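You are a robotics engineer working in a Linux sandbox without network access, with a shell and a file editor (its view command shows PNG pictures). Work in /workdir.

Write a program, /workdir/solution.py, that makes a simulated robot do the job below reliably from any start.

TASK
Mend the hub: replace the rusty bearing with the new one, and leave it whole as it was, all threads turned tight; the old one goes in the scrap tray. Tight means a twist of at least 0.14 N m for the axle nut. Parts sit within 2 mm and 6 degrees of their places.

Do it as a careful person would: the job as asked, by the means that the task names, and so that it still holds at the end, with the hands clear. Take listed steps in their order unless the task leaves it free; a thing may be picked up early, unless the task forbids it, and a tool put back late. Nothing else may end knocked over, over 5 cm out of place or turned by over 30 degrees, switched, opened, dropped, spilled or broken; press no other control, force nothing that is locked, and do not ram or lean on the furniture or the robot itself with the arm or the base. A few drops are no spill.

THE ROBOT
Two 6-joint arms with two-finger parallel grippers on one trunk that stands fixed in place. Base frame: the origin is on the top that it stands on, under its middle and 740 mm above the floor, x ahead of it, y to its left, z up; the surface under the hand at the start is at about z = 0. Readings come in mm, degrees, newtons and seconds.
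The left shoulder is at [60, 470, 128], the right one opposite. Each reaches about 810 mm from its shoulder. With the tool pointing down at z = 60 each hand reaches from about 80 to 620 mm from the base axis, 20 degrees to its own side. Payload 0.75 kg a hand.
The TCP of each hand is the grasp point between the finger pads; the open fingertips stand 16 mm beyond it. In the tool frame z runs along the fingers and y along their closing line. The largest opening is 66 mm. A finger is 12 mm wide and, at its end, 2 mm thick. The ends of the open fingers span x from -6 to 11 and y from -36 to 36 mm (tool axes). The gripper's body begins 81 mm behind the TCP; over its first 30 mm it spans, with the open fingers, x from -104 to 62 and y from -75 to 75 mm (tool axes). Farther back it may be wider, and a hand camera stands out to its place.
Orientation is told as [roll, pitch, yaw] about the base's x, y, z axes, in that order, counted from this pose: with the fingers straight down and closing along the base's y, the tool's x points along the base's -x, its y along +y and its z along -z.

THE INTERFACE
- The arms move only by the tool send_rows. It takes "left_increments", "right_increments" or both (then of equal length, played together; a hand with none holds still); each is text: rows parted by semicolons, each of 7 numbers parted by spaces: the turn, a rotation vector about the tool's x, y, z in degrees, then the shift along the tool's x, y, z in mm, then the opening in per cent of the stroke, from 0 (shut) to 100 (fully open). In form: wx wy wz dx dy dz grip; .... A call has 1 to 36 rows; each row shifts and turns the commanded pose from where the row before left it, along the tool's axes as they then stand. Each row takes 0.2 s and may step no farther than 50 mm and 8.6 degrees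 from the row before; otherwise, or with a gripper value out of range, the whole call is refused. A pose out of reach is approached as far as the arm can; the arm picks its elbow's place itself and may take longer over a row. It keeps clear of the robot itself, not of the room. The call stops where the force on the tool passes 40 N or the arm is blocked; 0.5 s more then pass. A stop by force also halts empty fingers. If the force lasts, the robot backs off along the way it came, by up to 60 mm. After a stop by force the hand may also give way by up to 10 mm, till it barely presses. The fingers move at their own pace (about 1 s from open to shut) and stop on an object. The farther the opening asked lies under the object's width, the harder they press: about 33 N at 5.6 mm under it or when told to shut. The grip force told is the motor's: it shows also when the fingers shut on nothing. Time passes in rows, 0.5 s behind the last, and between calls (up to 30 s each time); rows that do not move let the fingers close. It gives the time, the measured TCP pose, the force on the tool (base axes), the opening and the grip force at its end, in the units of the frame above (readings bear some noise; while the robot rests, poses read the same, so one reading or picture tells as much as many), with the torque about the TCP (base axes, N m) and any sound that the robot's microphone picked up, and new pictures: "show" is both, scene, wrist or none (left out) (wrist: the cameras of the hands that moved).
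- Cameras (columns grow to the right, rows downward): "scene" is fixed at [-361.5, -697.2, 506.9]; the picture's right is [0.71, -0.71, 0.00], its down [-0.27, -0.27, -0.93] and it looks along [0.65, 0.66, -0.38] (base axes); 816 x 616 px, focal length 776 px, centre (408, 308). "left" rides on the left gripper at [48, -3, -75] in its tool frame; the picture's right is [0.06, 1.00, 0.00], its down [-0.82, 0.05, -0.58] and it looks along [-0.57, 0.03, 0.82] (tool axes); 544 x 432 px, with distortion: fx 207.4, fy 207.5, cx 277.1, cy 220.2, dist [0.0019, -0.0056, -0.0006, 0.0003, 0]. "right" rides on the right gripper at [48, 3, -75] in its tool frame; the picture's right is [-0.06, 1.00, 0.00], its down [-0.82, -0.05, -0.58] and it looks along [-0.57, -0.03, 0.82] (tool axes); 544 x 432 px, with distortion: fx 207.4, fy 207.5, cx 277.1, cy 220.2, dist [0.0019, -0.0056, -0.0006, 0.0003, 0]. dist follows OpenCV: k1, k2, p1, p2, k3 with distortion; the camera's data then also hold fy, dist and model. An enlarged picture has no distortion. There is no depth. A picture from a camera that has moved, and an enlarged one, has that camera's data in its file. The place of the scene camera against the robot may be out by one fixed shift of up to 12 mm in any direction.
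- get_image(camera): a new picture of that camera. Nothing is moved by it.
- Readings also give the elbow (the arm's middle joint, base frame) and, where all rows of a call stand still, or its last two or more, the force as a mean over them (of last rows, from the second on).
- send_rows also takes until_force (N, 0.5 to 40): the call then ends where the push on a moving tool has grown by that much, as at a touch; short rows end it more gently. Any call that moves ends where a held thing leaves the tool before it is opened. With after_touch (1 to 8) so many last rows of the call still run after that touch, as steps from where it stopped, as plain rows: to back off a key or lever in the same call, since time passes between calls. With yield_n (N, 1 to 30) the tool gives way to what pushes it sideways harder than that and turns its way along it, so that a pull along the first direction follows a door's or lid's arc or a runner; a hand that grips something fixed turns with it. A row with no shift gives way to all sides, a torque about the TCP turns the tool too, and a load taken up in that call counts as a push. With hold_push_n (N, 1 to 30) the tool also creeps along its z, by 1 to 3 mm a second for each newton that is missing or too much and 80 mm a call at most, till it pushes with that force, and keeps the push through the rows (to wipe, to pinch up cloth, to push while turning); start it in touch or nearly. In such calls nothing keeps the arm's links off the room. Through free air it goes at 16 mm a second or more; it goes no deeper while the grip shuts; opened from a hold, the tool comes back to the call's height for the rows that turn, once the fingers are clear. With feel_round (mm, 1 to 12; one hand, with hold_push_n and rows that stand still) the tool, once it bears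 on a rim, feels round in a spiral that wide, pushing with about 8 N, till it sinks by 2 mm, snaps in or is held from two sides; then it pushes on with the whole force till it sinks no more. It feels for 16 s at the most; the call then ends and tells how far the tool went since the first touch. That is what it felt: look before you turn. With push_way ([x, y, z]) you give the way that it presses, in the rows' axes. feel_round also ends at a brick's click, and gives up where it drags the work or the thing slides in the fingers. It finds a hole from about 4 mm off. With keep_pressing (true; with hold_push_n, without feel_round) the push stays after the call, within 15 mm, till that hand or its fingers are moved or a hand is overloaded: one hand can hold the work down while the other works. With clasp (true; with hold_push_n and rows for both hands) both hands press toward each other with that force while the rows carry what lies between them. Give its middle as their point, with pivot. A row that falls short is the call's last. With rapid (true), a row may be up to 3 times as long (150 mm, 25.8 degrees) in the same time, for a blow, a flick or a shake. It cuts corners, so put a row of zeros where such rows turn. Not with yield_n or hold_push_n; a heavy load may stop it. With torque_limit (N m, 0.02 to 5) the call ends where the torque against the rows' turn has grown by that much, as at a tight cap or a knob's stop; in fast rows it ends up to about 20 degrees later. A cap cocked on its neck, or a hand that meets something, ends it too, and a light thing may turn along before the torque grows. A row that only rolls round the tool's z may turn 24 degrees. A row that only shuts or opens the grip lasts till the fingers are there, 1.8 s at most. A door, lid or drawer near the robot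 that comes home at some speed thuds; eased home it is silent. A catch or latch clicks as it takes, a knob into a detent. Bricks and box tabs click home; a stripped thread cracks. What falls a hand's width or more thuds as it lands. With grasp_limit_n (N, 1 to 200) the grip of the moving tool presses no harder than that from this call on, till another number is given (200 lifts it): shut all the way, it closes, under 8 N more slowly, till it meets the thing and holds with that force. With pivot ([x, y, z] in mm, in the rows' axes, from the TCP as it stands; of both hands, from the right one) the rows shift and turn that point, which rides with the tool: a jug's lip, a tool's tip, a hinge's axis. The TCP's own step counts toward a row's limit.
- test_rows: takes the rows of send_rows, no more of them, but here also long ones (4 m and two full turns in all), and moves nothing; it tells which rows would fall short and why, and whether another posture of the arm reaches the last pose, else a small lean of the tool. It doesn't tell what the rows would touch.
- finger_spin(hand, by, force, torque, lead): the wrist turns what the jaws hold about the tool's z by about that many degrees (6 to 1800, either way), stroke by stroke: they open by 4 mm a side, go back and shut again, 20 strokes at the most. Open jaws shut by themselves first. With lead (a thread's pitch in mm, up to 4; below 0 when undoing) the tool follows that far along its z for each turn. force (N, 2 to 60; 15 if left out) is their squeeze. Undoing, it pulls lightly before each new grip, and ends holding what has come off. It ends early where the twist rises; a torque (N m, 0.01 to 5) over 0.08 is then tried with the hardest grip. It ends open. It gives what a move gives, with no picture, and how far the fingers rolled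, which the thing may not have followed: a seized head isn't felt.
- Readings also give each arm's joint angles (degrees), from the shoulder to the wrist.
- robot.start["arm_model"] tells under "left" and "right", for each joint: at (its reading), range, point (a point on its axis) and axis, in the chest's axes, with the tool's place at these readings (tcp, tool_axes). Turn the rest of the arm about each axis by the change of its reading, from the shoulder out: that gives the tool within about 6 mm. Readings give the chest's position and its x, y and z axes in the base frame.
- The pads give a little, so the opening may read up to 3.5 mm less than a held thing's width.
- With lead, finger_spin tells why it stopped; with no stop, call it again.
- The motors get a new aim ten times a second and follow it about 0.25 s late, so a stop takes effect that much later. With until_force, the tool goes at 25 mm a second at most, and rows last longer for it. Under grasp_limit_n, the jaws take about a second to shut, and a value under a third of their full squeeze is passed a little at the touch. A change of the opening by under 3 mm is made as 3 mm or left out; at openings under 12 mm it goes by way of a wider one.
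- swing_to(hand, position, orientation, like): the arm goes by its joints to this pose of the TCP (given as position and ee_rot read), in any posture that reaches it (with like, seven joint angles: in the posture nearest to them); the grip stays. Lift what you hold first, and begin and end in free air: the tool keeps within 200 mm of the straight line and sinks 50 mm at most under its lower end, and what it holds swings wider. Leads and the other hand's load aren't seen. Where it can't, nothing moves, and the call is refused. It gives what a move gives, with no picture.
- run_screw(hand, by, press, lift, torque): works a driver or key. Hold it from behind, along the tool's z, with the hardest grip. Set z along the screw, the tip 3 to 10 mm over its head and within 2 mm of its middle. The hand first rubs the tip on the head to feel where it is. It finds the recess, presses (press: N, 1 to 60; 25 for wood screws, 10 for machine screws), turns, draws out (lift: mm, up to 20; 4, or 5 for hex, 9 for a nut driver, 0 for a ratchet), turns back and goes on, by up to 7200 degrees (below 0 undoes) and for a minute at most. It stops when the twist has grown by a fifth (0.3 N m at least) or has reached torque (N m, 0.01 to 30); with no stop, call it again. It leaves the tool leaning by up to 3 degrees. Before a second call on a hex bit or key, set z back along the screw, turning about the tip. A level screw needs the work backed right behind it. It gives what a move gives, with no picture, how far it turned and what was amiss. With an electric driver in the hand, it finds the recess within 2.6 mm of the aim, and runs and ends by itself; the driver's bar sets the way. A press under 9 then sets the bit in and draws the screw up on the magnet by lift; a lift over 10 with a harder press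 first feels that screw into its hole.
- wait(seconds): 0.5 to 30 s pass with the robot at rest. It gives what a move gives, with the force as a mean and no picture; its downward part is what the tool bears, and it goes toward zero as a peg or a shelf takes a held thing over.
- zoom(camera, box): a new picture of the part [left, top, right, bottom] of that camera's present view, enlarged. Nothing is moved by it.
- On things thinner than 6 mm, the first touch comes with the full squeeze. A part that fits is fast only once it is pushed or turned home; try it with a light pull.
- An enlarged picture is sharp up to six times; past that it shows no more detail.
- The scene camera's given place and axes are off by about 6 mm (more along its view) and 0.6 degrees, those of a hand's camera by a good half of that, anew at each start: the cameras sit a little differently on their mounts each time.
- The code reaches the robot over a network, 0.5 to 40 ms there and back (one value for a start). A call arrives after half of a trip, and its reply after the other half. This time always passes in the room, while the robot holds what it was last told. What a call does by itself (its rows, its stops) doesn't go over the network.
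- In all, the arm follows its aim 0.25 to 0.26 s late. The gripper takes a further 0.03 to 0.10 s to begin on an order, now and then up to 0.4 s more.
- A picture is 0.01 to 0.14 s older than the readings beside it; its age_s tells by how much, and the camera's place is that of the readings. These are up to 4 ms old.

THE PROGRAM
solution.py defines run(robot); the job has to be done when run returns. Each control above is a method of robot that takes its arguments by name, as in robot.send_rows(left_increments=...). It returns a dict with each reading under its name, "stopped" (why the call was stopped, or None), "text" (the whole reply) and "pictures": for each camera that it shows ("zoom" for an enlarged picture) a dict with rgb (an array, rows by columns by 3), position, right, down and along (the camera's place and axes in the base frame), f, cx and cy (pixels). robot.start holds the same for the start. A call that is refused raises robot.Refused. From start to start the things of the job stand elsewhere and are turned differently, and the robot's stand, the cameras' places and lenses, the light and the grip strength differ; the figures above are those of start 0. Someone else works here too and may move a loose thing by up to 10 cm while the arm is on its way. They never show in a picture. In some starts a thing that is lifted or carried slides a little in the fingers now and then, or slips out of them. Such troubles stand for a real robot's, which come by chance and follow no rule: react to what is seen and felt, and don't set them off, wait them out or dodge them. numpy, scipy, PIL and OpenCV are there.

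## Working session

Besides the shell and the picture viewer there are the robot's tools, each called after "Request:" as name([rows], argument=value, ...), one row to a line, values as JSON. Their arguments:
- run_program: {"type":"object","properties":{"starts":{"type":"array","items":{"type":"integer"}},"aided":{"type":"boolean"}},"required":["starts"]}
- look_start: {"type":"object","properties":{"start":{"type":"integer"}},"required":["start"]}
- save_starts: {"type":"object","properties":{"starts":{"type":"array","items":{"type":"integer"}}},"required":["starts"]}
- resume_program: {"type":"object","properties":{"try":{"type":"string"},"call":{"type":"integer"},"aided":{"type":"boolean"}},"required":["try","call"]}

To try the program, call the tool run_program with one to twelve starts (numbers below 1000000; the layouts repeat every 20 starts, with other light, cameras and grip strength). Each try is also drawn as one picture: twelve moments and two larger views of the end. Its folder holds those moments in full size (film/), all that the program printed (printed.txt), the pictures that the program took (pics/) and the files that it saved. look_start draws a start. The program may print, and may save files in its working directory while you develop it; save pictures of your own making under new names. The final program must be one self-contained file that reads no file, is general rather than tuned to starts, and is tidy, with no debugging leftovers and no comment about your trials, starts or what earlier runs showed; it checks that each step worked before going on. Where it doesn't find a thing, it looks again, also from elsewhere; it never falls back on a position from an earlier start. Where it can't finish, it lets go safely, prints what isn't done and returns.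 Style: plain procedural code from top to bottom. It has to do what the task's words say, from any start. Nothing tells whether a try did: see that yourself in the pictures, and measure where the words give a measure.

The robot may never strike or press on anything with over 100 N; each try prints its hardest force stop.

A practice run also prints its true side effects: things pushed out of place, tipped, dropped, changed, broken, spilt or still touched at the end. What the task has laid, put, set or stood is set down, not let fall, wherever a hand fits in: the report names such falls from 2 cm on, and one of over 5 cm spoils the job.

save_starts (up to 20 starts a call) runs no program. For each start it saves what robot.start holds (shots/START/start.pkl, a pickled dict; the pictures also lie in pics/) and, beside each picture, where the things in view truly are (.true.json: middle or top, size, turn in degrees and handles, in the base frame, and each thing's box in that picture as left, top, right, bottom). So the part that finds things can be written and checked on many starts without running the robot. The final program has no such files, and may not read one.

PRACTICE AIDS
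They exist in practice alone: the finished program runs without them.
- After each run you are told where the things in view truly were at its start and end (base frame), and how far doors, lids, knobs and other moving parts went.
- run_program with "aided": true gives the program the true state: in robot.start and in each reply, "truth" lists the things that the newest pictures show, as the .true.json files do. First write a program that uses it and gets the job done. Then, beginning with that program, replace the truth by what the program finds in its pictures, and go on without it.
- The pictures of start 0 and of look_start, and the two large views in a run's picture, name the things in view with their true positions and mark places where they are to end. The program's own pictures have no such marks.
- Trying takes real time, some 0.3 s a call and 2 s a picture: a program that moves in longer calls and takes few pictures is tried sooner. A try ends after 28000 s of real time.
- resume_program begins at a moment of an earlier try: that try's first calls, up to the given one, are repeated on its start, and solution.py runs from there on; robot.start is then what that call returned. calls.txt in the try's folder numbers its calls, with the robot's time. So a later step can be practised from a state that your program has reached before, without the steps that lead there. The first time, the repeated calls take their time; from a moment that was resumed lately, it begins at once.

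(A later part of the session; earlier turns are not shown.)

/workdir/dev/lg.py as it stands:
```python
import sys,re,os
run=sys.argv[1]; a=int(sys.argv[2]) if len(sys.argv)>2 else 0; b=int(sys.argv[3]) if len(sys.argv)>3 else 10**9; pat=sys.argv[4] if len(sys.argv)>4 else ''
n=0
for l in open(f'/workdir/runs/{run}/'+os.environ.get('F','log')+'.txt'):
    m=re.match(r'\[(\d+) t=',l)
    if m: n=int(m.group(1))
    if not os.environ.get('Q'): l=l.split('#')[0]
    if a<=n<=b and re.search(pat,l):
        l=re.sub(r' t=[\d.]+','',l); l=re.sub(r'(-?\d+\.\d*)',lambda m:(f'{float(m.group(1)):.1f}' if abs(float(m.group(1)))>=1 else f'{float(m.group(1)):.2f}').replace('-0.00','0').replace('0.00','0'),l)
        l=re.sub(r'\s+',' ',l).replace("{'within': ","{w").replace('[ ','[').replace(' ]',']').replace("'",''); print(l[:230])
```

```bash
cd /workdir/runs; for s in 15 20 23 29; do echo == $s; python3 ../dev/lg.py 019_start$s 150 9999 'KEPT|put_on|measure_sp|STOP|Error' | tr '\n' ';'; echo; done
```

```text
== 15
[167] KEPT s2 ;[206] KEPT s3 ;[251] KEPT s4 ;[314] KEPT s5 ;[381] KEPT s6 ;[414] measure_spindle (new bearing) -> 0.79 ;[453] put_on (new bearing) -> -0.02 ;[457] KEPT s7 ;[477] measure_spindle (hub) -> 0 ;[512] put_on (hub) -> -0.22 ;[516] KEPT s8 ;[539] measure_spindle (outer bearing) -> 0.46 ;[560] put_on (outer bearing) -> -1.2 ;[564] KEPT s9 ;[586] measure_spindle (washer) -> 0 ;[598] put_on (washer) -> -0.06 ;[602] KEPT s10 ;
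== 20
[178] KEPT s2 ;[216] KEPT s3 ;[261] KEPT s4 ;[326] KEPT s5 ;[394] KEPT s6 ;[420] measure_spindle (new bearing) -> 0 ;[453] put_on (new bearing) -> 1.5 ;[458] KEPT s7 ;[478] STOPPED stopped in row 1 (right hand): the held thing left the tool; the commanded pose is now the measured one ; if abs(P.put_on(n))>2.5: raise RuntimeError(not seated +n) ; File "/workdir/dev/parts.py", line 262, in put_on ; raise RuntimeError(f"the arm did not get through ({stopped or it fell short})") ;RuntimeError: the arm did not get through (stopped in row 1 (right hand): the held thing left the tool; the commanded pose is now the measured one) ;
== 23
[184] KEPT s2 ;[223] KEPT s3 ;[268] KEPT s4 ;[330] KEPT s5 ;[383] STOPPED stopped in row 5 (right hand): the held thing left the tool; the commanded pose is now the measured one ; raise RuntimeError("could not lift the " + name) ;RuntimeError: could not lift the rusty bearing ;
== 29
[167] KEPT s2 ;[202] KEPT s3 ;[246] KEPT s4 ;[307] KEPT s5 ;[376] KEPT s6 ; raise RuntimeError("no grip on the " + name) ;RuntimeError: no grip on the new bearing ;
```

```bash
cd /workdir; ls; ls dev; wc -l dev/*.py solution.py; cat dev/geo.py
```

```text
dev
pics
runs
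shots
solution.py
start0
__pycache__
a.png
arm.py
c1.py
c2.py
c3.py
c4.py
c5.py
c6.py
cal.pkl
dbg.py
ex0.py
geo.py
harness.py
kin0.py
lg.py
lib0.py
m0.png
m1.png
m1.py
mont.py
parts.py
shapes.py
survey.py
t1.py
t2.py
t3.py
t4.py
t5.py
v1.py
v2.py
v3.py
v4.py
v5.py
vis0.py
  213 dev/arm.py
   25 dev/c1.py
   23 dev/c2.py
   32 dev/c3.py
   42 dev/c4.py
    9 dev/c5.py
   69 dev/c6.py
   56 dev/dbg.py
   77 dev/ex0.py
  233 dev/geo.py
   79 dev/harness.py
   18 dev/kin0.py
   10 dev/lg.py
   18 dev/lib0.py
    9 dev/m1.py
    9 dev/mont.py
  278 dev/parts.py
   34 dev/shapes.py
  120 dev/survey.py
   17 dev/t1.py
    8 dev/t2.py
   11 dev/t3.py
   19 dev/t4.py
   12 dev/t5.py
    8 dev/v1.py
   23 dev/v2.py
   24 dev/v3.py
    9 dev/v4.py
   31 dev/v5.py
   87 dev/vis0.py
   23 solution.py
 1626 total
from types import SimpleNamespace

import cv2
import numpy as np
from scipy.optimize import least_squares
from scipy.spatial.transform import Rotation

UP = np.array([0.0, 0.0, 1.0])


# ---------------------------------------------------------------- poses (4 x 4, mm, degrees)

def frame(position=(0, 0, 0), turn=(0, 0, 0)):
    """A pose from a position and a rotation vector or matrix."""
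    pose = np.eye(4)
    turn = np.asarray(turn, float)
    pose[:3, :3] = turn if turn.ndim == 2 else Rotation.from_rotvec(turn, degrees=True).as_matrix()
    pose[:3, 3] = position
    return pose


def inverse(pose):
    return frame(-pose[:3, 3] @ pose[:3, :3], pose[:3, :3].T)


def carry(pose, points):
    return np.asarray(points, float) @ pose[:3, :3].T + pose[:3, 3]


def nudged(pose, step):
    """The pose shifted by step[:3] and turned about its own origin by step[3:], in base axes."""
    return frame(pose[:3, 3] + step[:3], frame(turn=step[3:])[:3, :3] @ pose[:3, :3])


def step_between(a, b):
    turn = Rotation.from_matrix(b[:3, :3] @ a[:3, :3].T).as_rotvec(degrees=True)
    return np.r_[b[:3, 3] - a[:3, 3], turn]


def unit(vectors):
    return vectors / np.maximum(np.linalg.norm(vectors, axis=-1, keepdims=True), 1e-9)


def wrap(angle, period=360.0):
    return (angle + period / 2) % period - period / 2


# ---------------------------------------------------------------- shapes of the parts

def solid(profile, sides=48, at=(0, 0), stretch=(1, 1), phase=0.0):
    """Faces and edges of a turned or prismatic shape.

    The profile runs outward over the top, down the wall and back underneath, as
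    (radius, height, kind); kind 2 is a crease that shows, 1 shows only as an outline, 0 never.
    """
    radius, height, kind = np.array(profile, float).T
    angle = np.radians(phase) + np.arange(sides + 1) * 2 * np.pi / sides
    mesh = np.dstack([at[0] + stretch[0] * np.outer(radius, np.cos(angle)),
                      at[1] + stretch[1] * np.outer(radius, np.sin(angle)),
                      np.outer(height, np.ones(sides + 1))])
    faces = np.stack([mesh[:-1, :-1], mesh[1:, :-1], mesh[1:, 1:], mesh[:-1, 1:]], axis=2)
    normal = unit(np.cross(faces[:, :, 2] - faces[:, :, 0], faces[:, :, 3] - faces[:, :, 1]))
    edges = []
    for i in range(len(radius) - 1):
        for j in range(sides):
            if kind[i] and i:
                edges.append((mesh[i, j], mesh[i, j + 1], normal[i - 1, j], normal[i, j], kind[i]))
            if kind[i] and abs(height[i] - height[i + 1]) > 3:
                edges.append((mesh[i, j], mesh[i + 1, j], normal[i, j - 1], normal[i, j], 1 + (sides == 6)))
    samples = []
    for a, b, one, other, sort in edges:
        length = np.linalg.norm(b - a)
        count = max(1, round(length / 2))
        samples += [np.r_[a + (b - a) * (k + 0.5) / count, (b - a) / length, one, other, sort] for k in range(count)]
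    return {"faces": faces.reshape(-1, 4, 3), "edges": np.array(samples).reshape(-1, 13)}


def joined(*shapes):
    return {key: np.concatenate([shape[key] for shape in shapes]) for key in ("faces", "edges")}


def moved(shape, pose):
    edges = shape["edges"]
    turned = [edges[:, k:k + 3] @ pose[:3, :3].T for k in (3, 6, 9)]
    return {"faces": carry(pose, shape["faces"]),
            "edges": np.column_stack([carry(pose, edges[:, :3]), *turned, edges[:, 12]])}


def hidden(eye, points, faces):
    """Which points lie behind one of the faces."""
    faces, rays = faces - eye, points - eye
    normal = unit(np.cross(faces[:, 2] - faces[:, 0], faces[:, 3] - faces[:, 1]))
    offset = (normal * faces[:, 0]).sum(1)
    faces, normal, offset = faces[offset < 0], normal[offset < 0], offset[offset < 0]
    behind = rays @ normal.T * (1 - 1.0 / np.linalg.norm(rays, axis=1))[:, None] < offset
    for k in range(4):
        behind &= rays @ np.cross(faces[:, k], faces[:, (k + 1) % 4]).T <= 0
    return behind.any(1)


# ---------------------------------------------------------------- pictures

def camera_pose(picture):
    axes = np.column_stack([picture["right"], picture["down"], picture["along"]])
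    return frame(picture["position"], Rotation.from_matrix(axes).as_matrix())


def make_view(picture, pose, blinds=np.zeros((0, 4, 3))):
    """A picture with its camera's pose and the faces (the fingers) that stand in its way."""
    tone = cv2.GaussianBlur(100 * np.log(picture["rgb"].astype(np.float32) + 30), (0, 0), 0.7)
    return dict(picture, pose=pose, tone=tone, blinds=blinds)


def project(view, points):
    local = carry(inverse(view["pose"]), points)
    depth = np.maximum(local[..., 2], 1e-3)
    x, y = np.clip(local[..., 0] / depth, -2, 2), np.clip(local[..., 1] / depth, -2, 2)
    if "dist" in view:
        k1, k2, p1, p2, k3 = view["dist"]
        r2 = x * x + y * y
        gain = 1 + r2 * (k1 + r2 * (k2 + r2 * k3))
        x, y = (x * gain + 2 * p1 * x * y + p2 * (r2 + 2 * x * x),
                y * gain + p1 * (r2 + 2 * y * y) + 2 * p2 * x * y)
    return np.stack([view["f"] * x + view["cx"], view.get("fy", view["f"]) * y + view["cy"]], axis=-1) - 0.5


def ground(view, pixel, height):
    """Where the line of sight through a pixel meets a level plane."""
    ray = view["pose"][:3, :3] @ [(pixel[0] + 0.5 - view["cx"]) / view["f"], (pixel[1] + 0.5 - view["cy"]) / view["f"], 1]
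    eye = view["pose"][:3, 3]
    return eye + ray * (height - eye[2]) / min(ray[2], -1e-3)


def inside(view, pixels, margin=3):
    size = np.array(view["rgb"].shape[1::-1])
    return ((pixels > margin) & (pixels < size - 1 - margin)).all(-1)


def sample(image, pixels):
    pixels = pixels.astype(np.float32)
    return cv2.remap(image, pixels[..., 0], pixels[..., 1], cv2.INTER_LINEAR, borderMode=cv2.BORDER_REPLICATE)


def visible_edges(view, shape, pose, others=()):
    """Points and directions (in the shape's own frame) of the edges that the view should show."""
    placed = moved(shape, pose)
    edges, eye = placed["edges"], view["pose"][:3, 3]
    sight = unit(eye - edges[:, :3])
    one, other = (sight * edges[:, 6:9]).sum(1), (sight * edges[:, 9:12]).sum(1)
    shown = (one * other < 0) | ((edges[:, 12] == 2) & (one > 0) & (other > 0))
    shown = np.flatnonzero(shown & inside(view, project(view, edges[:, :3])))
    faces = np.concatenate([placed["faces"], view["blinds"]] + [carry(p, s["faces"]) for s, p in others])
    return shape["edges"][shown[~hidden(eye, edges[shown, :3], faces)], :6]


def edge_normals(view, pose, edges):
    pixels = project(view, carry(pose, edges[:, :3]))
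    along = unit(project(view, carry(pose, edges[:, :3] + 0.1 * edges[:, 3:])) - pixels)
    return pixels, along[:, ::-1] * [-1, 1]


def nearest_edges(view, pixels, normals, reach):
    """Distance along each normal to the picture's edge there, and that edge's strength."""
    steps = np.arange(-np.ceil(reach) - 1, np.ceil(reach) + 1.1, 0.5)
    line = pixels[:, None] + steps[:, None] * normals[:, None]
    aside = (normals[:, ::-1] * [-1, 1])[:, None]
    tone = sum(sample(view["tone"], line + k * aside) for k in (-1.2, 0, 1.2)) / 3
    slope = np.linalg.norm(tone[:, 2:] - tone[:, :-2], axis=2)
    peaks = slope[:, 1:-1] * ((slope[:, 1:-1] >= slope[:, 2:]) & (slope[:, 1:-1] > slope[:, :-2]))
    best = np.argmax(np.sqrt(peaks) * np.exp(-0.5 * (steps[2:-2] / reach) ** 2), axis=1)
    a, b, c = (slope[np.arange(len(best)), best + k] for k in range(3))
    return steps[2:-2][best] + np.clip(0.25 * (a - c) / np.minimum(a - 2 * b + c, -1e-6), -0.5, 0.5), b * peaks.any(1)


def best_shifts(view, shape, pose, span, others=(), count=1, most=160):
    """The level shifts within the span (mm) at which the shape's edges match the picture best."""
    edges = visible_edges(view, shape, pose, others)
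    if len(edges) < 12:
        return [np.zeros(3)]
    edges = edges[::1 + len(edges) // most]
    pitch = span / 20
    line = np.arange(-20, 21) * pitch
    shifts = np.stack([*np.meshgrid(line, line), np.zeros((41, 41))], axis=-1).reshape(-1, 3)
    pixels = project(view, carry(pose, edges[:, :3]) + shifts[:, None])
    normals = edge_normals(view, pose, edges)[1]
    blur = max(0.6, 0.5 * pitch * view["f"] / np.linalg.norm(pose[:3, 3] - view["pose"][:3, 3]))
    tone = cv2.GaussianBlur(view["tone"], (0, 0), blur)
    slope = np.linalg.norm(sample(tone, pixels + blur * normals) - sample(tone, pixels - blur * normals), axis=2)
    score = (slope / (slope + 15)).mean(1).reshape(41, 41)
    score = (score * (score == cv2.dilate(score, np.ones((5, 5))))).ravel()
    return list(shifts[np.argsort(-score)[:count]])


def fit(view, shape, pose, slack, others=(), reach=2.5):
    """Draw a shape onto the picture's edges, from up to reach mm off.

    slack holds how far it may plausibly shift and turn from the given pose. Returns the pose,
    the share of its edges that the picture confirms, and the matched points.
    """
    scale = view["f"] / np.linalg.norm(pose[:3, 3] - view["pose"][:3, 3])
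    step, last = np.zeros(6), max(1.2, 0.45 * scale)
    for width in np.geomspace(max(last, reach * scale), last, 4).tolist() + [last]:
        edges = visible_edges(view, shape, nudged(pose, step), others)
        if len(edges) < 12:
            return pose, 0.0, None
        pixels, normals = edge_normals(view, nudged(pose, step), edges)
        offset, strength = nearest_edges(view, pixels, normals, width)
        aim = (pixels * normals).sum(1) + offset
        weight = np.clip((strength - 2) / 10, 0, 1)
        for _ in range(4):
            tries = [project(view, carry(nudged(pose, step + d), edges[:, :3])) for d in np.eye(7, 6, -1) * 0.02]
            miss, *rest = [aim - (t * normals).sum(1) for t in tries]
            gains = (miss - np.array(rest)).T / 0.02
            trust = weight / (1 + (3 * miss / width) ** 2) / (0.8 * last) ** 2
            prior = 1 / np.square(slack)
            step = step + np.linalg.solve(gains.T * trust @ gains + np.diag(prior), gains.T @ (trust * miss) - prior * step)
    good = (np.abs(miss) < 0.55 * last) & (weight > 0.3)
    return nudged(pose, step), good.mean(), (edges[good, :3], normals[good], aim[good])


def best_turn(view, shape, pose, span, others=()):
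    """The pose turned about its own axis, by up to span degrees, so that its edges match the picture best."""
    edges = visible_edges(view, shape, pose, others)
    edges = edges[np.abs(edges[:, 0] * edges[:, 3] + edges[:, 1] * edges[:, 4]) + np.abs(edges[:, 5]) > 0.9]
    if len(edges) < 6:
        return pose
    tone = cv2.GaussianBlur(view["tone"], (0, 0), 0.7)
    poses, scores = [pose @ frame(turn=(0, 0, angle)) for angle in np.linspace(-span, span, 31)], []
    for turned in poses:
        pixels, normals = edge_normals(view, turned, edges)
        slope = np.linalg.norm(sample(tone, (pixels + normals)[None]) - sample(tone, (pixels - normals)[None]), axis=2)
        scores.append((slope / (slope + 15)).mean())
    return poses[int(np.argmax(scores))]
```

```bash
cd /workdir; cat dev/shapes.py dev/arm.py
```

```text
from geo import *
ROOT2 = np.sqrt(2)
PLATE = solid([(0, 10, 0), (0.99 * ROOT2, 10, 0), (ROOT2, 9.5, 1), (ROOT2, 1.3, 1), (0, 1.3, 0)], 4, stretch=(50, 70), phase=45)
BLOCK = solid([(0, 36, 0), (20 * ROOT2, 36, 0), (20 * ROOT2, 10, 0)], 4, phase=45)
SPINDLE = solid([(0, 109, 0), (6.9, 109, 2), (8, 107.5, 1), (8, 95, 0), (9.5, 93.5, 1), (9.5, 73, 1), (12.5, 60, 0), (12.5, 42, 0), (18, 42, 1), (18, 36, 0)], 32)
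STUDS = [solid([(0, 39.8, 0), (4, 39.8, 2), (5, 38.1, 1), (5, 16.7, 0)], 12, at=(x, y)) for x in (-36.1, 36.1) for y in (-36.1, 36.1)]
HUB = joined(solid([(14.5, 32, 0), (17.5, 32, 0), (22.3, 40, 2), (24.5, 40, 1), (25.2, 39, 1), (25.2, 34, 0), (28.5, 34, 1), (28.5, 18.7, 0), (31, 16.7, 0), (65, 16.7, 1), (66, 15.7, 1), (66, 7.8, 1), (65, 6.8, 1), (28, 6.8, 0), (28, 0, 0), (14.5, 0, 0), (14.5, 32, 0)]), *STUDS)
CAP = solid([(0, 38, 0), (24.1, 38, 2), (27, 32.8, 1), (27, 4.7, 0), (28.2, 4.2, 1), (28.2, 0, 1), (0, 0, 0)])
FINGER = np.array([(8.6, 0.1, 16), (23.5, 34.2, -62), (-32.3, 8.1, -70), (-1.8, 0, 16)])  # outline, from the pad's face


def finger_faces(gap):
    """What the fingers hide from the hand's camera, with a margin."""
    corners = FINGER + [(0.8, -0.6, 0.8), (1.5, 0, 0), (0, -2.5, 0), (-0.8, -0.6, 0.8)] + np.array([0, gap / 2, 0])
    return np.array([(corners * [1, side, 1])[::order] for side in (-1, 1) for order in (-1, 1)])


def finger_edges(gap):
    edges = []
    for side in (-1, 1):
        corners = (FINGER + [0, gap / 2, 0]) * [1, side, 1]
        for a, b, shares in ((0, 3, np.linspace(0.2, 0.8, 10)), (0, 1, np.linspace(0.03, 0.4, 14)), (3, 2, np.linspace(0.03, 0.4, 14))):
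            way = corners[b] - corners[a]
            edges += [np.r_[corners[a] + share * way, unit(way), UP, -UP, 1] for share in shares]
    return np.array(edges)
CAPPED = joined(moved(HUB, frame((0, 0, 47))), moved(CAP, frame((0, 0, 81))))
UNIT = joined(CAPPED, PLATE, BLOCK)
NUT = joined(solid([(0, 13, 0), (15, 13, 1), (15.88, 12, 1), (15.88, 0.6, 1), (15, 0, 1), (0, 0, 0)], 6),
             solid([(8.1, 12.2, 0), (8.45, 13, 2), (9, 13, 0)], 24))
WASHER = solid([(8.5, 0.9, 0), (8.5, 3.1, 1), (9.3, 4, 1), (18.6, 4, 1), (19.35, 3.1, 1), (19.35, 0.9, 1), (18.6, 0, 1), (9.3, 0, 1), (8.5, 0.9, 1), (8.5, 3.1, 0)])
SMALL = solid([(9.9, 0, 0), (9.9, 15, 2), (18.2, 15, 1), (19, 14.2, 1), (19, 12.5, 1), (16, 2, 0), (14.5, 0, 0), (9.9, 0, 1), (9.9, 15, 0)])
BEARING = solid([(13, 0, 0), (13, 15, 2), (18.7, 15, 2), (20, 12.5, 1), (22.5, 2.5, 1), (22.5, 0.8, 1), (21.7, 0, 1), (13, 0, 1), (13, 15, 0)])
STAND = joined(SPINDLE, BLOCK, PLATE)
SPINDLE_END = solid([(0, 109, 0), (6.9, 109, 2), (8, 107.5, 1), (8, 99, 0)], 32)
from geo import *
from shapes import *

# ---------------------------------------------------------------- the right arm

DOWN = np.diag([-1.0, 1.0, -1.0])
JOINTS = [0, 1, 3, 4, 5, 6]
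FRICTION = np.array([0.30, 0.50, 0.50, 0.17, 0.16, 0.20])  # degrees by which each joint trails its command
rig = SimpleNamespace()


def read_pose(reply, hand):
    turn = Rotation.from_euler("xyz", reply[hand + "_ee_rot"], degrees=True).as_matrix()
    return frame(reply[hand + "_position"], turn @ DOWN)


def upright(position, yaw):
    """The tool pointing straight down."""
    return frame(position, frame(turn=(0, 0, yaw))[:3, :3] @ DOWN)


def heading(position):
    """The yaw at which the wrist is not rolled when the tool stands at this position."""
    return np.degrees(np.arctan2(position[1] - rig.shoulder[1], position[0] - rig.shoulder[0]))


def yaw_of(tool):
    return heading(tool[:3, 3]) + wrap(np.degrees(np.arctan2(-tool[1, 0], -tool[0, 0])) - heading(tool[:3, 3]))


def chain(joints):
    """The tool's pose at these joint angles, and how it changes with each of them."""
    pose, axes, points = frame(rig.chest), [], []
    for axis, point, angle in zip(rig.axes, rig.points, joints - rig.rest):
        axes.append(pose[:3, :3] @ axis)
        points.append(carry(pose, point))
        turn = cv2.Rodrigues(axis * np.radians(angle))[0]
        pose = pose @ frame(point - turn @ point, turn)
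    pose = pose @ rig.rest_tool
    return pose, np.hstack([np.radians(np.cross(axes, pose[:3, 3] - points)), axes]).T


def joints_for(goal, joints):
    for _ in range(30):
        pose, gains = chain(joints)
        change = np.linalg.lstsq(gains, step_between(pose, goal), rcond=1e-4)[0]
        joints = joints + change / max(1, np.abs(change).max() / 20)
        if np.abs(change).max() < 0.05:
            break
    return joints


def note(reply):
    """Take in a reading; rig.tool is where the tool truly is."""
    rig.reply, rig.gap = reply, reply["right_finger_gap"]
    rig.joints = joints_for(read_pose(reply, "right"), np.array(reply["right_joint angles"])[JOINTS])
    rig.tool = chain(rig.joints + rig.zero)[0]


def connect(robot):
    model, picture = robot.start["arm_model"]["right"], robot.start["pictures"]["right"]
    rig.robot, rig.chest = robot, np.array(robot.start["chest position"])
    rig.axes, rig.points = unit(np.array(model["axis"])[JOINTS]), np.array(model["point"])[JOINTS]
    rig.rest, rig.limits = np.array(model["at"])[JOINTS], np.array(model["range"])[JOINTS].T
    rig.rest_tool = frame(model["tcp"], Rotation.from_matrix(np.transpose(model["tool_axes"])).as_matrix())
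    rig.shoulder = rig.chest + rig.points[1]
    rig.command = read_pose(robot.start, "right")
    rig.lens, rig.mount = picture, inverse(rig.command) @ camera_pose(picture)
    rig.zero, rig.grip = np.zeros(6), 100
    rig.lead = np.outer([-1, 1], FRICTION)
    note(robot.start)


def rows_through(poses, grip):
    rows = []
    for a, b in zip(poses, poses[1:]):
        step = step_between(np.eye(4), inverse(a) @ b)
        rows.append(" ".join(f"{value:.3f}" for value in (*step[3:], *step[:3], grip)))
    return "; ".join(rows)


def line(start, goal, pace, turn_pace=6.0):
    """Poses in even steps along the straight way to the goal."""
    step = step_between(start, goal)
    count = int(np.ceil(max(np.linalg.norm(step[:3]) / pace, np.linalg.norm(step[3:]) / turn_pace, 0.1)))
    return [nudged(start, step * (k + 1) / count) for k in range(count)]


def play(commands, **options):
    """Send commanded poses; returns why the arm stopped, if it did."""
    for k in range(0, len(commands), 36):
        batch = [rig.command] + commands[k:k + 36]
        note(rig.robot.send_rows(right_increments=rows_through(batch, rig.grip), **options))
        rig.command = batch[-1]
        if rig.reply["stopped"]:
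            rig.command = read_pose(rig.reply, "right")
            return rig.reply["stopped"]
    return None


def follow(poses, twist=0.0, onward=False, ease=False):
    """Lead the tool through true poses, each joint commanded ahead by what sag and friction take.

    The way begins where the tool is or, if onward, where it was last meant to be. With a twist
    the wrist then rocks by so many degrees, which keeps a close fit from binding. With ease the
    lead for friction is then taken back, so that the joints do not creep on.
    """
    commands = [rig.command]
    rig.aim = rig.aim if onward else rig.joints
    for pose in poses:
        aim = joints_for(pose, rig.aim + rig.zero) - rig.zero
        rig.way, rig.aim = np.sign(aim - rig.aim) * (np.abs(aim - rig.aim) > (0.02 if onward else 0.07)), aim
        ahead = rig.lead.mean(0) + rig.way * (rig.lead[1] - rig.lead[0]) / 2
        commands += line(commands[-1], chain(aim + ahead)[0], 48, 8.4)
    commands += [commands[-1] @ frame(turn=(0, 0, twist * side)) for side in (1, 0, -1, 0) if twist]
    commands += [commands[-1]] * 2 + [chain(rig.aim + rig.lead.mean(0))[0]] if ease else []
    return play(commands[1:])


def learn_lead(gain, other_way):
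    """Correct the lead of the joints that moved by a share of how far they stayed behind."""
    change = gain * np.clip(rig.aim - rig.joints, -1.5, 1.5) * (rig.way != 0)
    rig.lead += change * np.where([rig.way < 0, rig.way > 0], 1, other_way)
    half = np.clip((rig.lead[1] - rig.lead[0]) / 2, 0.4 * FRICTION, 1.6 * FRICTION)
    rig.lead = rig.lead.mean(0) + np.outer([-1, 1], half)


def off_by(goal):
    """How far the fingertips are from where the goal has them: a degree counts as a millimetre."""
    tip = frame((0, 0, 16))
    return np.abs(step_between(rig.tool @ tip, goal @ tip)).max()


def move(goal, within=2.0, pace=25.0):
    """Go straight to a pose through free air and creep up on it."""
    twist = yaw_of(rig.tool) - heading(rig.tool[:3, 3]) - yaw_of(goal) + heading(goal[:3, 3])
    if abs(twist) > 100:
        roll(twist)
    far = off_by(goal) > 15
    for attempt in range(12):
        stopped = follow(line(rig.tool, goal, pace), ease=within < 1)
        if stopped or off_by(goal) > 25:
            raise RuntimeError(f"the arm did not get through ({stopped or 'it fell short'})")
        learn_lead(*((0.9, 1.0) if attempt == 0 and far else (0.6, 0.2)))
        if off_by(goal) < within * (1 + attempt / 8):
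            break
    return attempt


def creep(goal, give=3.0, stride=2.5, free=0.0, twist=0.0):
    """Go to a pose in short steps; ends early, with False, once the tool is held back by more than give mm.

    While it is held back by less than free mm the way counts as free and the joints' lead is corrected.
    """
    way, rig.aim = unit(goal[:3, 3] - rig.tool[:3, 3]), rig.joints
    for pose in line(rig.tool, goal, stride, 2.0):
        stopped = follow([pose], twist, onward=True)
        lag = (pose[:3, 3] - rig.tool[:3, 3]) @ way
        if stopped or lag > give:
            return False
        if lag < free:
            learn_lead(0.4, 0.5)
    return True


def relax():
    """Take the push off the tool where it stands."""
    follow([rig.tool])


def raised(pose, height):
    return frame(pose[:3, 3] + height * UP, pose[:3, :3])


def set_grip(opening):
    """Open the fingers to so many mm, or shut them (0) with the full squeeze."""
    rig.grip = float(np.clip(opening / 0.66, 0, 100))
    play([rig.command])


def roll(degrees, advance=0.0, pace=20.0, **options):
    """Turn the wrist alone (above 0 tightens) while the tool goes ahead by advance mm."""
    count = int(np.ceil(max(abs(degrees) / pace, 0.1)))
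    step, commands = frame((0, 0, advance / count), (0, 0, degrees / count)), [rig.command]
    for _ in range(count):
        commands.append(commands[-1] @ step)
    return play(commands[1:], **options)


def look(at=None, size=0.0):
    """A picture from the hand, enlarged round a place so that it spans size mm."""
    camera = rig.tool @ rig.mount
    if at is None:
        picture = rig.robot.get_image(camera="right")["pictures"]["right"]
    else:
        limit = np.array(rig.lens["rgb"].shape[1::-1])
        half = np.clip(0.5 * size * rig.lens["f"] / np.linalg.norm(at - camera[:3, 3]), 45, 215) * limit / limit[1]
        middle = np.clip(project(dict(rig.lens, pose=camera), at), half, limit - half)
        box = [int(value) for value in (*(middle - half), *(middle + half))]
        picture = rig.robot.zoom(camera="right", box=box)["pictures"]["zoom"]
    return make_view(picture, camera, carry(rig.tool, finger_faces(rig.gap)))


def measure_mount():
    """Find the camera's true place on the gripper from the outline of the open fingers."""
    view = dict(look(carry(rig.tool, (0, 0, 10)), 95), blinds=np.zeros((0, 4, 3)))
    shape, found = {"faces": view["blinds"], "edges": finger_edges(66)}, []
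    for shift in best_shifts(view, shape, rig.tool, 8, count=3):
        found.append(fit(view, shape, nudged(rig.tool, np.r_[shift, 0, 0, 0]), [4, 4, 4, 0.3, 0.3, 0.3], reach=4))
    pose, share, _ = max(found, key=lambda entry: entry[1])
    if share > 0.7:
        rig.mount = inverse(pose) @ view["pose"]
    return share
```

```bash
cd /workdir; cat dev/survey.py solution.py
```

```text
from arm import *

# ---------------------------------------------------------------- finding the work

work = SimpleNamespace()


def colour_mask(rgb, colour):
    red, green, blue = np.moveaxis(cv2.blur(rgb, (3, 3)).astype(float) + 5, -1, 0)
    if colour == "blue":
        return (blue > 1.5 * red) & (blue > 1.1 * green) & (blue > 50)
    return (red > 1.9 * green) & (red > 1.9 * blue) & (red > 50) & (green < 1.25 * blue)


def blobs(view, colour, height, least, most):
    """Places of the patches of a colour that are least to most mm across, the largest first."""
    _, _, stats, middles = cv2.connectedComponentsWithStats(colour_mask(view["rgb"], colour).astype(np.uint8))
    found = []
    for area, middle in sorted(zip(stats[1:, 4], middles[1:].tolist()), reverse=True)[:8]:
        place = ground(view, middle, height)
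        across = np.sqrt(area) * carry(inverse(view["pose"]), place)[2] / view["f"]
        if least < across < most and np.linalg.norm(place - rig.shoulder) < 750:
            found.append(place)
    return found


def sight_unit(guess, doubt):
    """Measure the capped hub from where the hand is; a good sighting is kept for calibrate()."""
    view, found = look(carry(guess, (0, 0, 70)), 170 + 2 * doubt), []
    for shift in best_shifts(view, CAPPED, guess, doubt, count=3):
        pose = fit(view, CAPPED, nudged(guess, np.r_[shift, 0, 0, 0]), [8, 8, 8, 3, 3, 1], reach=2 + doubt / 5)[0]
        found.append(fit(view, UNIT, best_turn(view, UNIT, pose, 15), [8, 8, 8, 3, 3, 4]))
    pose, share, _ = max(found, key=lambda entry: entry[1])
    if share > 0.45:
        work.sightings.append((rig.joints, inverse(view["pose"]) @ pose))
        calibrate()
    return share


def calibrate():
    """Find the joints' zero errors and the spindle's place that agree best with all sightings."""
    middle = frame((0, 0, 90))

    def misses(values):
        zero, stand = np.r_[0, values[:5]], frame((*values[5:7], 0), (0, 0, values[7]))
        errors = [step_between(stand @ middle, chain(joints + zero)[0] @ rig.mount @ seen @ middle)
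                  / [1, 1, 1.5, 0.6, 0.6, 1] * 150 / np.linalg.norm((seen @ middle)[:3, 3])
                  for joints, seen in work.sightings]
        return np.r_[np.ravel(errors), values[:5] / [2, 2, 5, 4, 5]]

    joints, seen = work.sightings[-1]
    pose = chain(joints + rig.zero)[0] @ rig.mount @ seen
    first = np.r_[rig.zero[1:], pose[:2, 3], np.degrees(np.arctan2(pose[1, 0], pose[0, 0]))]
    values = least_squares(misses, first, loss="soft_l1", x_scale="jac").x
    rig.zero, work.stand = np.r_[0, values[:5]], frame((*values[5:7], 0), (0, 0, values[7]))
    note(rig.reply)
    return misses(values)


def hover(place, height):
    """Stand the tool over a place, with the wrist not rolled."""
    position = np.r_[place[:2], height]
    return move(upright(position, heading(position)), within=6)


def park_left_hand():
    start = read_pose(rig.robot.start, "left")
    goal = frame((300, 450, max(300, start[2, 3])), start[:3, :3])
    if start[1, 3] < 350:
        raised = frame((*start[:2, 3], goal[2, 3]), start[:3, :3])
        rig.robot.send_rows(left_increments=rows_through([start] + line(start, raised, 25) + line(raised, goal, 25), 100))


def find_unit():
    work.sightings = []
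    for place in ((150, -290), (200, -170), (80, -230), (260, -320), (180, -50)):
        hover(place, 270)
        measure_mount()
        for cap in blobs(look(), "blue", 108, 35, 85):
            cap[2] = 0
            hover(cap - 30 * unit((cap - rig.shoulder) * [1, 1, 0]), 230)
            for seen in blobs(look(), "blue", 110, 35, 85)[:1]:
                if sight_unit(frame(seen * [1, 1, 0]), 20) > 0.45:
                    return
    raise RuntimeError("the hub was not found")


CELL = 3.0
CELLS = np.dstack(np.meshgrid(np.arange(-90, 420, CELL), np.arange(-500, 260, CELL), 0.0, indexing="ij"))


def table_colours(view):
    """Which cells of the table a view shows, which of them are bare wood, and their colours."""
    eye, pixels = view["pose"][:3, 3], project(view, CELLS)
    seen = inside(view, pixels) & (np.linalg.norm((CELLS - eye)[..., :2], axis=2) < 1.3 * eye[2])
    seen[seen] = ~hidden(eye, CELLS[seen], view["blinds"])
    rgb = sample(cv2.blur(view["rgb"], (2, 2)), pixels)
    warmth = -np.diff(np.log(rgb + 4.0), axis=2)
    usual = np.percentile(warmth[seen], 60, axis=0) if seen.any() else np.zeros(2)
    warm = (warmth > 0.42 * usual) | ((rgb[..., :1] > 245) & [True, False])
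    return seen, seen & (warm & (warmth < usual + 0.25)).all(2) & (rgb[..., 0] > 45), rgb


def survey():
    """Look at the hub and the table round it from several sides: calibrates the arm and maps the free wood."""
    middle = work.stand[:3, 3]
    ahead = unit((middle - rig.shoulder) * [1, 1, 0])
    work.seen, work.bare, red = (np.zeros(CELLS.shape[:2]) for _ in range(3))
    for forward, left, height in ((-100, 100, 200), (-150, 0, 170), (-120, -110, 200), (0, -120, 200), (130, 0, 240), (0, 0, 190), (0, 0, 155)):
        position = middle + forward * ahead + left * np.cross(UP, ahead) + height * UP
        facing = np.degrees(np.arctan2(*(middle - position)[1::-1])) if left else heading(position)
        move(upright(position, facing), within=6)
        sight_unit(work.stand, 6)
        view = look()
        seen, bare, rgb = table_colours(view)
        work.seen, work.bare, red = work.seen + seen, work.bare + bare, red + (seen & colour_mask(rgb, "red"))
    count, _, stats, middles = cv2.connectedComponentsWithStats((red > 0.6 * work.seen).astype(np.uint8))
    if count < 2 or stats[1:, 4].max() * CELL ** 2 < 5000:
        raise RuntimeError("the scrap tray was not found")
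    work.tray = CELLS[0, 0] + CELL * np.r_[middles[1 + np.argmax(stats[1:, 4])][::-1], 0]
import sys
sys.path.insert(0,'/workdir/dev')
import parts as P, harness as H
from parts import *
def run(robot):
  robot=H.begin(robot)
  for n in ('sight_unit','measure_mount','measure','measure_held','locate','free_spot','measure_spindle','put_on'): H.trace(n)
  for n in ('move','creep','set_grip','roll'): H.trace(n,True)
  def body():
        connect(robot); park_left_hand(); find_unit(); P.survey()
        H.say(rig.zero,H.pose_txt(work.stand),work.tray)
        work.fitted=[n for n in PARTS if n!='new bearing']
        work.poses={n:raised(work.stand,PARTS[n]['seat']) for n in work.fitted}
        work.hub_yaw=np.degrees(np.arctan2(work.stand[1,0],work.stand[0,0]))
        t=H.TRUTH; work.poses['new bearing']=work.stand@frame((np.array(t['new bearing']['centre'])-t['trailer hub']['centre'])*[1,1,0])
        H.keep('s0'); W={'dust cap':'cap','axle nut':'nut','washer':'washer','outer bearing':'small','hub':'hub','new bearing':'new','rusty bearing':'rusty'}
        for k,n in enumerate(work.fitted[:6]):
            H.WATCH[0]=W[n]; P.take_off(n); (P.scrap if k==5 else P.park)(n); H.keep(f's{k+1}')
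        for k,n in enumerate(['new bearing','hub','outer bearing','washer']):
            H.WATCH[0]=W[n]; P.take_up(n)
            if abs(P.put_on(n))>2.5: raise RuntimeError('not seated '+n)
            P.let_go(n); H.keep(f's{k+7}')
  H.guard(body)
```

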